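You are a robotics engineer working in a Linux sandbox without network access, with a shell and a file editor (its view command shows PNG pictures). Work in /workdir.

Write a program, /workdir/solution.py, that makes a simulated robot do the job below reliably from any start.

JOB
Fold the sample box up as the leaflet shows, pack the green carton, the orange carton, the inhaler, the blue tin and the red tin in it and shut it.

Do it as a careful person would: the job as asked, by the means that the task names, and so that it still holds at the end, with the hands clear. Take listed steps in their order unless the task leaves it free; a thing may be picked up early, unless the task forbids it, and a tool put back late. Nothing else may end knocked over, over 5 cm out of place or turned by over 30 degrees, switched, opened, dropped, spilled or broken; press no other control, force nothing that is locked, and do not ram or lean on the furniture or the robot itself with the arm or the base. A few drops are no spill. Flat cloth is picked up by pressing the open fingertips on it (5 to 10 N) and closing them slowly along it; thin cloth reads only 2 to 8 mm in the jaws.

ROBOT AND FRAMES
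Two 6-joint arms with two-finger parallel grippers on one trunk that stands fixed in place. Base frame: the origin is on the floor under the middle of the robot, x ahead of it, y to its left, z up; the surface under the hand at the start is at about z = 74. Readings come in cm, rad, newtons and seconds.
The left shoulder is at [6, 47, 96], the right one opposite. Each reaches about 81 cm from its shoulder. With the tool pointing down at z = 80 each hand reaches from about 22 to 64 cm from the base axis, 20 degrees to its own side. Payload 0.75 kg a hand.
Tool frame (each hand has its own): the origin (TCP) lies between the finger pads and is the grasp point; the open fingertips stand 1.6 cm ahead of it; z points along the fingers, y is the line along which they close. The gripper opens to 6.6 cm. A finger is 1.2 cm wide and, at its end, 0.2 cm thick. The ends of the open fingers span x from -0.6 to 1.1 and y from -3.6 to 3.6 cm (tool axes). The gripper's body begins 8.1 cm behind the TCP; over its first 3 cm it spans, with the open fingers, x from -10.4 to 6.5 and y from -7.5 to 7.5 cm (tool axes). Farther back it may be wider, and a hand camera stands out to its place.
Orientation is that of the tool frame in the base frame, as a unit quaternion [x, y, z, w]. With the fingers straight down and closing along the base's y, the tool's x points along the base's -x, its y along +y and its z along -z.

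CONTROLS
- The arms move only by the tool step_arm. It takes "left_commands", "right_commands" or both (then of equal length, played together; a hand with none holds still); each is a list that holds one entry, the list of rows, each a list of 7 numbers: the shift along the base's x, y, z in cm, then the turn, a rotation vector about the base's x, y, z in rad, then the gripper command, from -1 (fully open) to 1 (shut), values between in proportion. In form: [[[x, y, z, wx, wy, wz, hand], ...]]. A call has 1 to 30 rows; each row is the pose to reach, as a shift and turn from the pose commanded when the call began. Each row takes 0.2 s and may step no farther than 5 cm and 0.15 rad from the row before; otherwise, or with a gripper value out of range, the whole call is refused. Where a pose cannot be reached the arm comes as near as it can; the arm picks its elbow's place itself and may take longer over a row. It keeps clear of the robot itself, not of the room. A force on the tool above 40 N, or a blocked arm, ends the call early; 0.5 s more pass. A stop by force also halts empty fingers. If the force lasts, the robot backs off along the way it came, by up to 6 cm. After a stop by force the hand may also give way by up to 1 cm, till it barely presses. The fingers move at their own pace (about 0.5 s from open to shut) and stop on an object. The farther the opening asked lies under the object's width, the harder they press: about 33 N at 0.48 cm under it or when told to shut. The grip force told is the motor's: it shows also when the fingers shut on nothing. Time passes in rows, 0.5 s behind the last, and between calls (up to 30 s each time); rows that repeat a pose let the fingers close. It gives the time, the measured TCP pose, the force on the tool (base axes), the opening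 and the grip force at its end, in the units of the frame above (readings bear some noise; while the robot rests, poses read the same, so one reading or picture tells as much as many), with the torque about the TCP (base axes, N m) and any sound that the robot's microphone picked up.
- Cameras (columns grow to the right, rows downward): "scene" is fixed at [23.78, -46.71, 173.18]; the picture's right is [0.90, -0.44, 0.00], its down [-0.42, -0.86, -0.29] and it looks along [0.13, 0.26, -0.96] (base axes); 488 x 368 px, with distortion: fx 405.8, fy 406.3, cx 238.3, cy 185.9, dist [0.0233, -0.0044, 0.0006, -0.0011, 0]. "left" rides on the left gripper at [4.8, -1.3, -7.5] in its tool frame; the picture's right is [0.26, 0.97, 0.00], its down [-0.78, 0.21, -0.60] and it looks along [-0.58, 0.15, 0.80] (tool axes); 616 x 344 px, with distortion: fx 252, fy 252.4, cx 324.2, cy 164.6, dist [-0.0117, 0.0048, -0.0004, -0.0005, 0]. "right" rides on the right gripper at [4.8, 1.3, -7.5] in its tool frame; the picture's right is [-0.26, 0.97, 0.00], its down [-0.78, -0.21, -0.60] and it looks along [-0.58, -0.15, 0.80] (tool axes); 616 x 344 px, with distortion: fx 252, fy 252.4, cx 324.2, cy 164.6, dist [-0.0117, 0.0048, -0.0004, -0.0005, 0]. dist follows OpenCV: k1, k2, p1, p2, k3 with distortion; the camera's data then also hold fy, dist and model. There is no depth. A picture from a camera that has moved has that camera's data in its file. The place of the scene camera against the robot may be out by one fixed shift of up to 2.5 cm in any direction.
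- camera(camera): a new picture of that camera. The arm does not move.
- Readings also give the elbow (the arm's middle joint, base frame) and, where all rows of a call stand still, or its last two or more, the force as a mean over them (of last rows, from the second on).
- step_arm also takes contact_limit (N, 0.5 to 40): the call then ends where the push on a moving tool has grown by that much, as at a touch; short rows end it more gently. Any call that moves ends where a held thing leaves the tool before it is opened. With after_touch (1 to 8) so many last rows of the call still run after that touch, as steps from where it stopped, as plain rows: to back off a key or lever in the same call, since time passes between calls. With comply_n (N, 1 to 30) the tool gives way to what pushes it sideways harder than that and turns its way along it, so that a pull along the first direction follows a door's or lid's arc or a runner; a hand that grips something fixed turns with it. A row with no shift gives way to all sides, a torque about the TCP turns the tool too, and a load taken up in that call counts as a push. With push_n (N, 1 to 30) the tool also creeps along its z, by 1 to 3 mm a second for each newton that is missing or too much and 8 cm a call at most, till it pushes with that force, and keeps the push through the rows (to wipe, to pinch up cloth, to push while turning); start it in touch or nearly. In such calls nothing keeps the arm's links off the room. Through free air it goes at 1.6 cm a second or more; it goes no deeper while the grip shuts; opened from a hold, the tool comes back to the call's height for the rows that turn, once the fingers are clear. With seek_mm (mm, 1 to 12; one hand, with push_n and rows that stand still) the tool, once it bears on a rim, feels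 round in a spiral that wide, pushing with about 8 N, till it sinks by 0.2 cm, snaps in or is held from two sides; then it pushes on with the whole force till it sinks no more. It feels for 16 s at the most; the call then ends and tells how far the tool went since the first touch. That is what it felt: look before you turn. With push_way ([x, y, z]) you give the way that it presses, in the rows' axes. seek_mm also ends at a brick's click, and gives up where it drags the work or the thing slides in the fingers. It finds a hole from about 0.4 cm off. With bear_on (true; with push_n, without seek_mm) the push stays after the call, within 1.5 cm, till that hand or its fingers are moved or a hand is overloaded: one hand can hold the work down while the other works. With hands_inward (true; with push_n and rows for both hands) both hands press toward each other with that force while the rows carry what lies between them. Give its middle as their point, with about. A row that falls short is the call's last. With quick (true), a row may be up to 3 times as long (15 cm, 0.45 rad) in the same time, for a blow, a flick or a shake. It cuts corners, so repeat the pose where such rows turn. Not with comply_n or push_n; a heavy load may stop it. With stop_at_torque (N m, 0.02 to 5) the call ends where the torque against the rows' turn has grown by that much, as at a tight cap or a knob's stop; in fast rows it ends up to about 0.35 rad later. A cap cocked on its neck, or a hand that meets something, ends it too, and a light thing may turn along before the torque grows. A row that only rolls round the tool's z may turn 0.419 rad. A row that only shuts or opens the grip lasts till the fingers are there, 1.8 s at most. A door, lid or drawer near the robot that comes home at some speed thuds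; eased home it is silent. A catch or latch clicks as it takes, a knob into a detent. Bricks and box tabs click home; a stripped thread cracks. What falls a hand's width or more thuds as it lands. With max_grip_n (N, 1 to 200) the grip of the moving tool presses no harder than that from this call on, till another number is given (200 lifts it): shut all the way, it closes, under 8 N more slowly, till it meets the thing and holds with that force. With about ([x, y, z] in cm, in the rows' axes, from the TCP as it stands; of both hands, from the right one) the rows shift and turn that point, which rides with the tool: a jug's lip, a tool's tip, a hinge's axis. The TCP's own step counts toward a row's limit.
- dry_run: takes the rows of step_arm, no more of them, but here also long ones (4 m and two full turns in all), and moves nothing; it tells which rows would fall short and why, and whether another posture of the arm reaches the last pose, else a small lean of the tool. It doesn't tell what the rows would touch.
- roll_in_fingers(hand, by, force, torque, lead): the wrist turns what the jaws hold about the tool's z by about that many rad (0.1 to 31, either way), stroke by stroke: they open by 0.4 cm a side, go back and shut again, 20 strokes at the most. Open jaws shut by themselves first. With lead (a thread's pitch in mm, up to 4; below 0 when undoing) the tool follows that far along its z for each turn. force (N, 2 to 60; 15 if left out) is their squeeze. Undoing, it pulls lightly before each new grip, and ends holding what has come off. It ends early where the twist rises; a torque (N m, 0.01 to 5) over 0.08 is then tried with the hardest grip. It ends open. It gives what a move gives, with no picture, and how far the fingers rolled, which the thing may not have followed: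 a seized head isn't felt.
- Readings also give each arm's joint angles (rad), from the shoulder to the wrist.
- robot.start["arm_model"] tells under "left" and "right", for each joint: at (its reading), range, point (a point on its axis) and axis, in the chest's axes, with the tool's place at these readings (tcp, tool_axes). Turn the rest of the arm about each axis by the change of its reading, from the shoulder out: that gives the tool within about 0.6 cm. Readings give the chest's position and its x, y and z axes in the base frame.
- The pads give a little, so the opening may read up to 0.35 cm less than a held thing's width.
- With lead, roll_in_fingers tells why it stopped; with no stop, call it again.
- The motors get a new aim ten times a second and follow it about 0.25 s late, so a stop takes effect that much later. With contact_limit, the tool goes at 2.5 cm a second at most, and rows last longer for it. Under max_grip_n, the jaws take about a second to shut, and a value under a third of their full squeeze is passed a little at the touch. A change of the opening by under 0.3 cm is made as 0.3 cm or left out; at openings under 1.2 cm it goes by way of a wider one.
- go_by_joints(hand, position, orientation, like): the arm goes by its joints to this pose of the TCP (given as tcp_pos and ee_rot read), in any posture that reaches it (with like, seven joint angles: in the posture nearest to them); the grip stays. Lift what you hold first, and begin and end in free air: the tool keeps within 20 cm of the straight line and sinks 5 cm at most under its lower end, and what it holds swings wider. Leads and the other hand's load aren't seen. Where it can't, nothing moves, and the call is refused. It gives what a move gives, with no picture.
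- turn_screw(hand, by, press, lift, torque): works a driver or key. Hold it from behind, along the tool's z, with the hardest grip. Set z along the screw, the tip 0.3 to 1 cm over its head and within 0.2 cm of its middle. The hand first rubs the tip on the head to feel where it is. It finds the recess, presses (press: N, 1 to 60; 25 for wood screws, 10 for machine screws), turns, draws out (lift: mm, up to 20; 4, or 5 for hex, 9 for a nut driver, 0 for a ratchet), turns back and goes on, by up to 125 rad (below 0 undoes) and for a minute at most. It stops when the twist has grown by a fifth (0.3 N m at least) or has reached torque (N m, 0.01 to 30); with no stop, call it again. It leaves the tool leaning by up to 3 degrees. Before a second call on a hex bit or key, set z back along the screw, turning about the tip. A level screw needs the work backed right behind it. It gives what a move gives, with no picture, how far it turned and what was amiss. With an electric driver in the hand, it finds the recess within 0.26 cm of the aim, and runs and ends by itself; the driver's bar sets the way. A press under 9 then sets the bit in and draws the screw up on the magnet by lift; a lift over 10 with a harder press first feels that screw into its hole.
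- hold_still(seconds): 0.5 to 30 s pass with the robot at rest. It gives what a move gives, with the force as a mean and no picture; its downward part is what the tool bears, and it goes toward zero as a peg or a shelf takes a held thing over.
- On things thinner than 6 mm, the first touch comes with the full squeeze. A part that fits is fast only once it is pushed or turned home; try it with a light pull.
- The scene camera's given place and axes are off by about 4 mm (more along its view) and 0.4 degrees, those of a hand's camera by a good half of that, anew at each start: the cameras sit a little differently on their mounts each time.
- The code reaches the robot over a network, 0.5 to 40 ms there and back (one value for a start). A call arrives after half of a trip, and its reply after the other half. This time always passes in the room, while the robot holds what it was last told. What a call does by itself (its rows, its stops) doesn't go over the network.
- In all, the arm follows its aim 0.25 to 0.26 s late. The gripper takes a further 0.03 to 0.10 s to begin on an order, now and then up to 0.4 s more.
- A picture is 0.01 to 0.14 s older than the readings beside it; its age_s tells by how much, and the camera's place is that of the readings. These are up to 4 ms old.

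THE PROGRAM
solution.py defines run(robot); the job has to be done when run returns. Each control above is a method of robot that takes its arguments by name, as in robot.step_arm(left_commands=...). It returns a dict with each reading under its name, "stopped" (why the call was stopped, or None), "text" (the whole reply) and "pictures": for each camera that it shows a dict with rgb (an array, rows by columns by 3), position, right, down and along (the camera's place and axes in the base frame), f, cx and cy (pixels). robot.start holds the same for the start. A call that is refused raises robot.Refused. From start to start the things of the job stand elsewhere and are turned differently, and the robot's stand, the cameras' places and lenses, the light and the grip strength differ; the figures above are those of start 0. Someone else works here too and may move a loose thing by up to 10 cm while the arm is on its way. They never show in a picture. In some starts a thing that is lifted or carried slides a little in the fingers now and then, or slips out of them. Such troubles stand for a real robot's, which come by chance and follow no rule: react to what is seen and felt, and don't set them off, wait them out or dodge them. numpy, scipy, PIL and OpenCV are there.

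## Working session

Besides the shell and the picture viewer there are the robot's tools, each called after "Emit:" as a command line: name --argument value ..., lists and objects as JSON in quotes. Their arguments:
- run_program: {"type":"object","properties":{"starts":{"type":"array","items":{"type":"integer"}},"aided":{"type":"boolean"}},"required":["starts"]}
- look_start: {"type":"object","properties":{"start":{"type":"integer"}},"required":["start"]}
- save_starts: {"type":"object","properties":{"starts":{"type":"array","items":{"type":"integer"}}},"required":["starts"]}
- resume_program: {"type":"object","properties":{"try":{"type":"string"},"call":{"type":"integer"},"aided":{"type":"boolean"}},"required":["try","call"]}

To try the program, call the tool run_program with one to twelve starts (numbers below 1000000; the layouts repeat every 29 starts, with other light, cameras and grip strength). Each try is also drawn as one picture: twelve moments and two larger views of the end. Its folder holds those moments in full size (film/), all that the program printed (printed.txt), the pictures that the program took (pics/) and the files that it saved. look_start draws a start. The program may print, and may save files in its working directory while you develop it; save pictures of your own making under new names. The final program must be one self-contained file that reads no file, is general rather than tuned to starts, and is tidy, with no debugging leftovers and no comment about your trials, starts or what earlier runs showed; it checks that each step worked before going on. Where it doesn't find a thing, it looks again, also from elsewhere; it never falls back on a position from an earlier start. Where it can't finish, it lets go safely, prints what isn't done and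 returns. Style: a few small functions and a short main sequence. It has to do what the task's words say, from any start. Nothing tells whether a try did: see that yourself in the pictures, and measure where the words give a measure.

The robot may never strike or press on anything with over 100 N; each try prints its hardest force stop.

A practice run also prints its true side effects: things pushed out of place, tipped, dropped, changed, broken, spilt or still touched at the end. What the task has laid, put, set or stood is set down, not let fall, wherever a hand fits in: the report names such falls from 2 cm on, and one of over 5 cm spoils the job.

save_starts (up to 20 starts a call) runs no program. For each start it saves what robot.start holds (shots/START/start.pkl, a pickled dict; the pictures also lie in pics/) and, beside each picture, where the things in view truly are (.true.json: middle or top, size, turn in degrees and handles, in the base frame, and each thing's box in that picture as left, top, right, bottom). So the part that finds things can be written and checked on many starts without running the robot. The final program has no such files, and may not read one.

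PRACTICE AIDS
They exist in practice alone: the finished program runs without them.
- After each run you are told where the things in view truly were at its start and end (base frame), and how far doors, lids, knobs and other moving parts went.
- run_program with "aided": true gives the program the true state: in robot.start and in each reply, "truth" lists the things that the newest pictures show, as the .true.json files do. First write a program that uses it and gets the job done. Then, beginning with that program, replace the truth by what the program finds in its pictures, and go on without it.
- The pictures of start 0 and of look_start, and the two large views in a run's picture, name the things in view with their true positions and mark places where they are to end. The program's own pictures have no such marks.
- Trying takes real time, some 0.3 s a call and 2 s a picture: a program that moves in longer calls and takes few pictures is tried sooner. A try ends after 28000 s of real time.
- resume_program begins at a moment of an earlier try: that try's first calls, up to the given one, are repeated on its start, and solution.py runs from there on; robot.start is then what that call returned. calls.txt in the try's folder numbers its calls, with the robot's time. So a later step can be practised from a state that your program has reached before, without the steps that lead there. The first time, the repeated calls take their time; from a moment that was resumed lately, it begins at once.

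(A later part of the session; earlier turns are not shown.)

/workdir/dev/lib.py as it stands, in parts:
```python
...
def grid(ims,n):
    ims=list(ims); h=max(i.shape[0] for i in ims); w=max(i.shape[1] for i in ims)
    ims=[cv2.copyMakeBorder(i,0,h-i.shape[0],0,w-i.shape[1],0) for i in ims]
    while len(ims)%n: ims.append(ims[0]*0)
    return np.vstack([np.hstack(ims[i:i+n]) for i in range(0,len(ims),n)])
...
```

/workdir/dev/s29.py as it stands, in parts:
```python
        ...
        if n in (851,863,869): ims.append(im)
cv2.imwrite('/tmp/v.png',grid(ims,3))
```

View /tmp/packed.png

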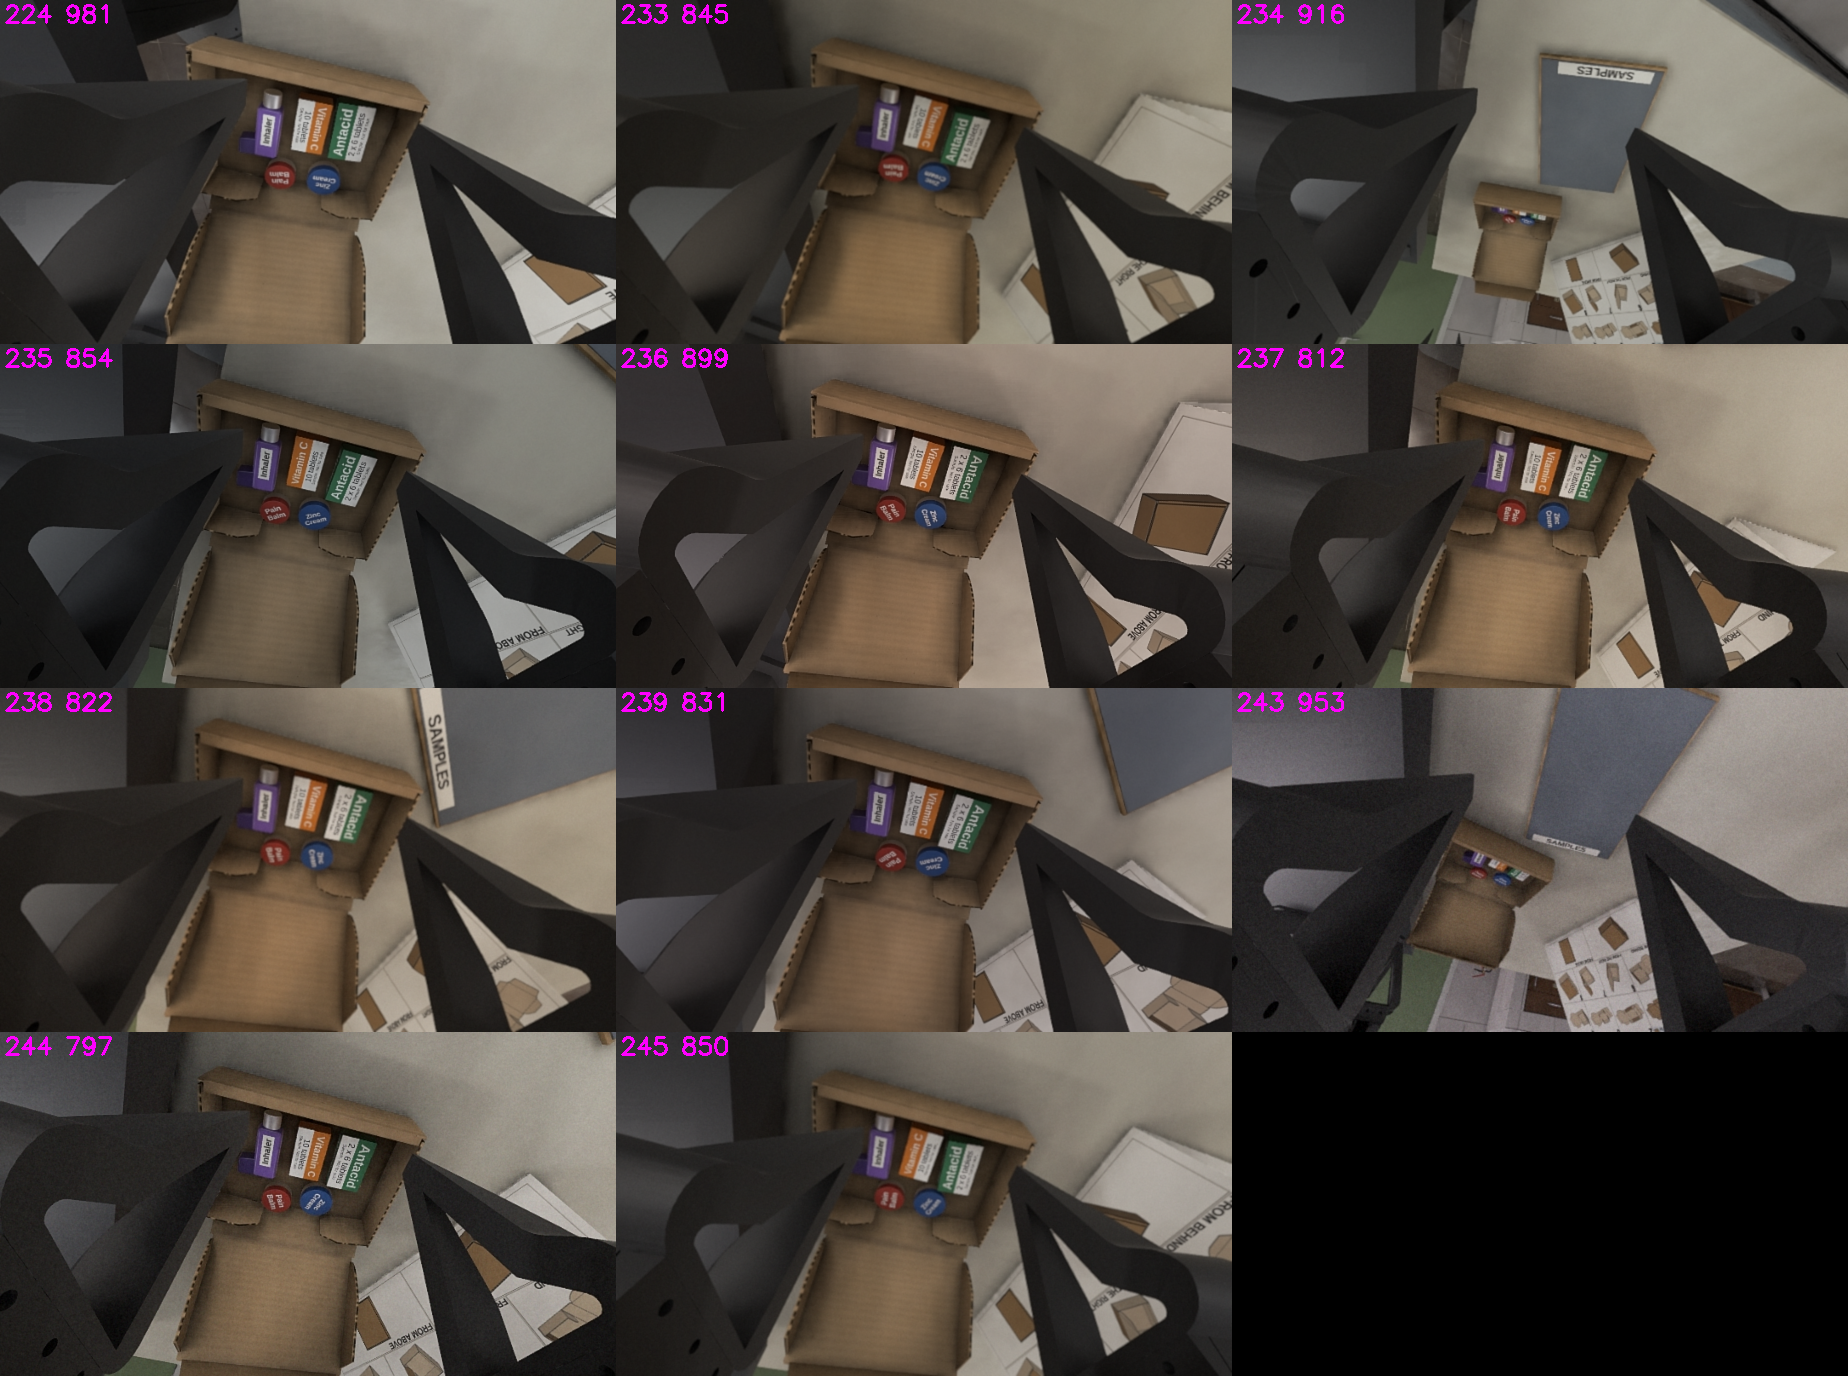

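View /tmp/shut.png

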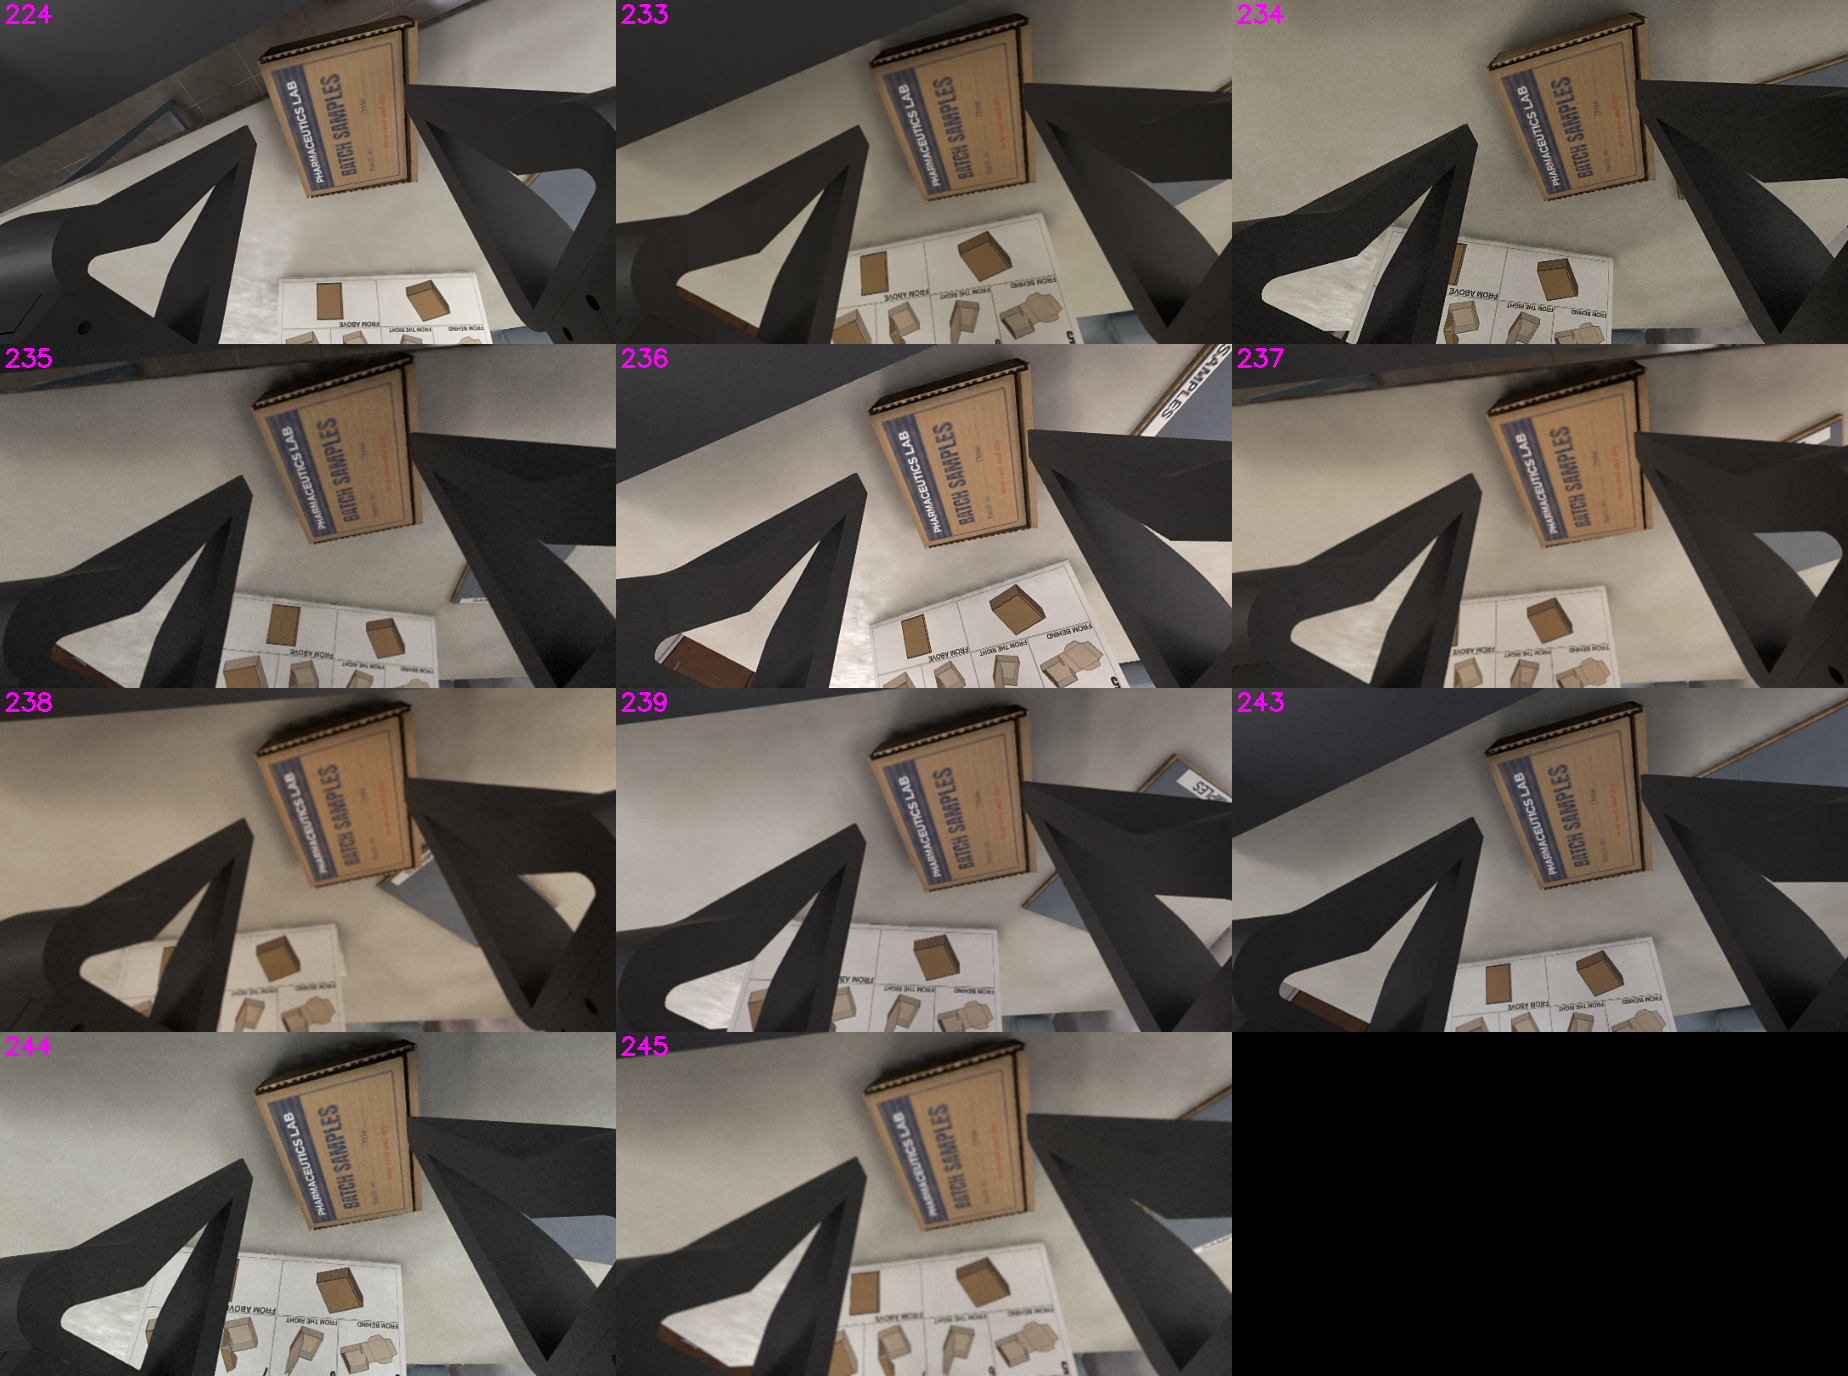

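```bash
cd /workdir && cmp solution.py runs/099_start245/solution.py && echo "tested file = final file"; cd dev && python - <<'E'
from lib import *
ims=[]
for run,ns in (('234',(888,907,916)),('243',(862,906,953))):
    for cam,k in (('left',1),('scene',0)):
        for n in ns:
            im=cv2.imread('/workdir/runs/099_start%s/pics/%d_%s.png'%(run,n+k,cam)); cv2.putText(im,'%s %d'%(run,n),(4,22),0,0.8,(255,0,255),2); ims.append(im)
cv2.imwrite('/tmp/v.png',grid(ims,3))
E
```

```text
tested file = final file
```

View /tmp/v.png

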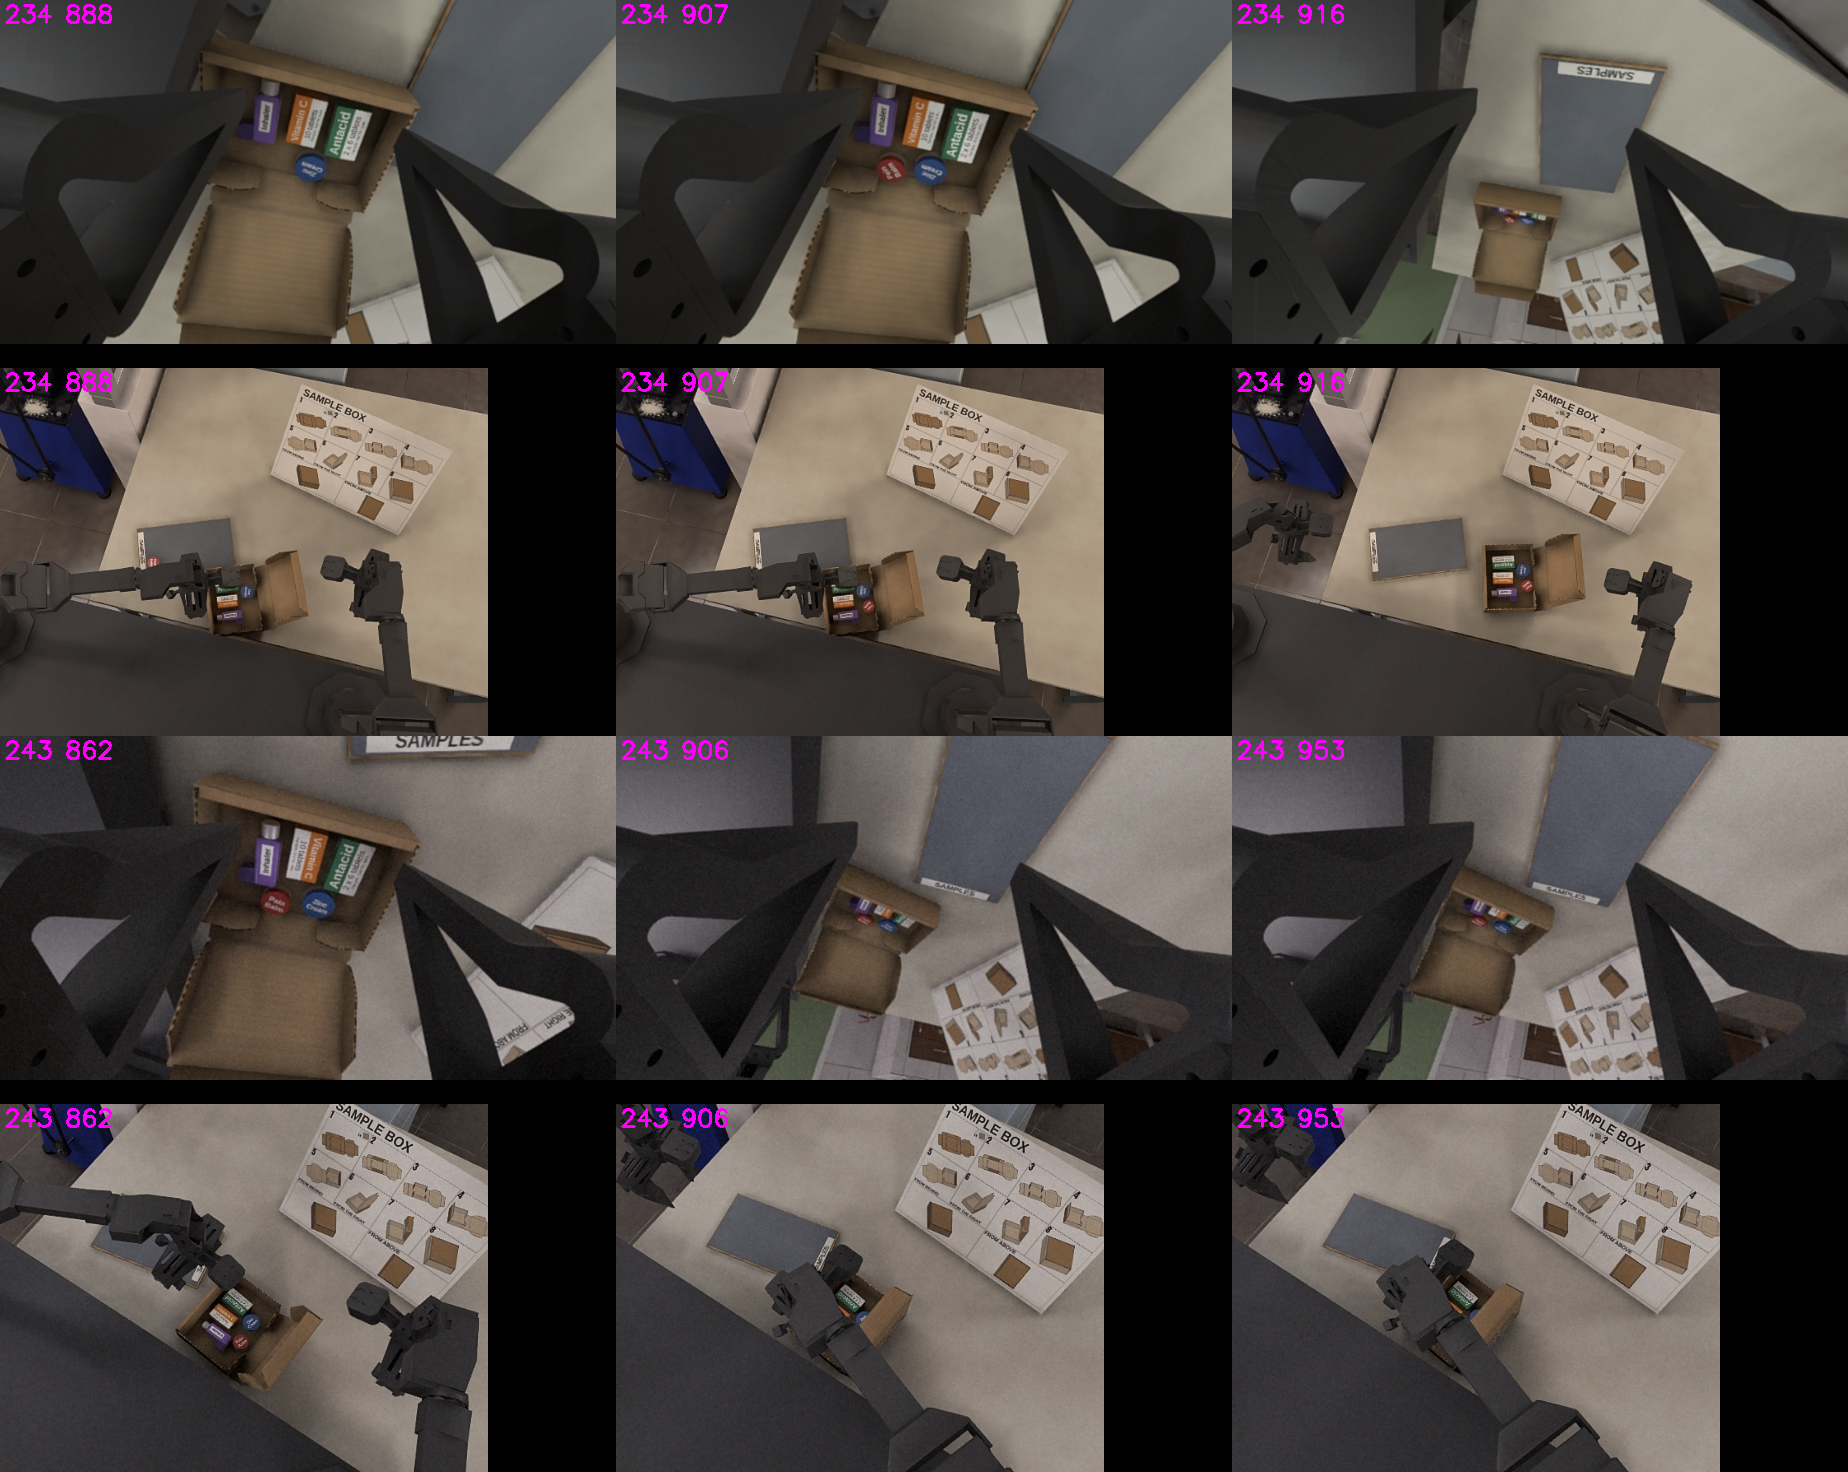

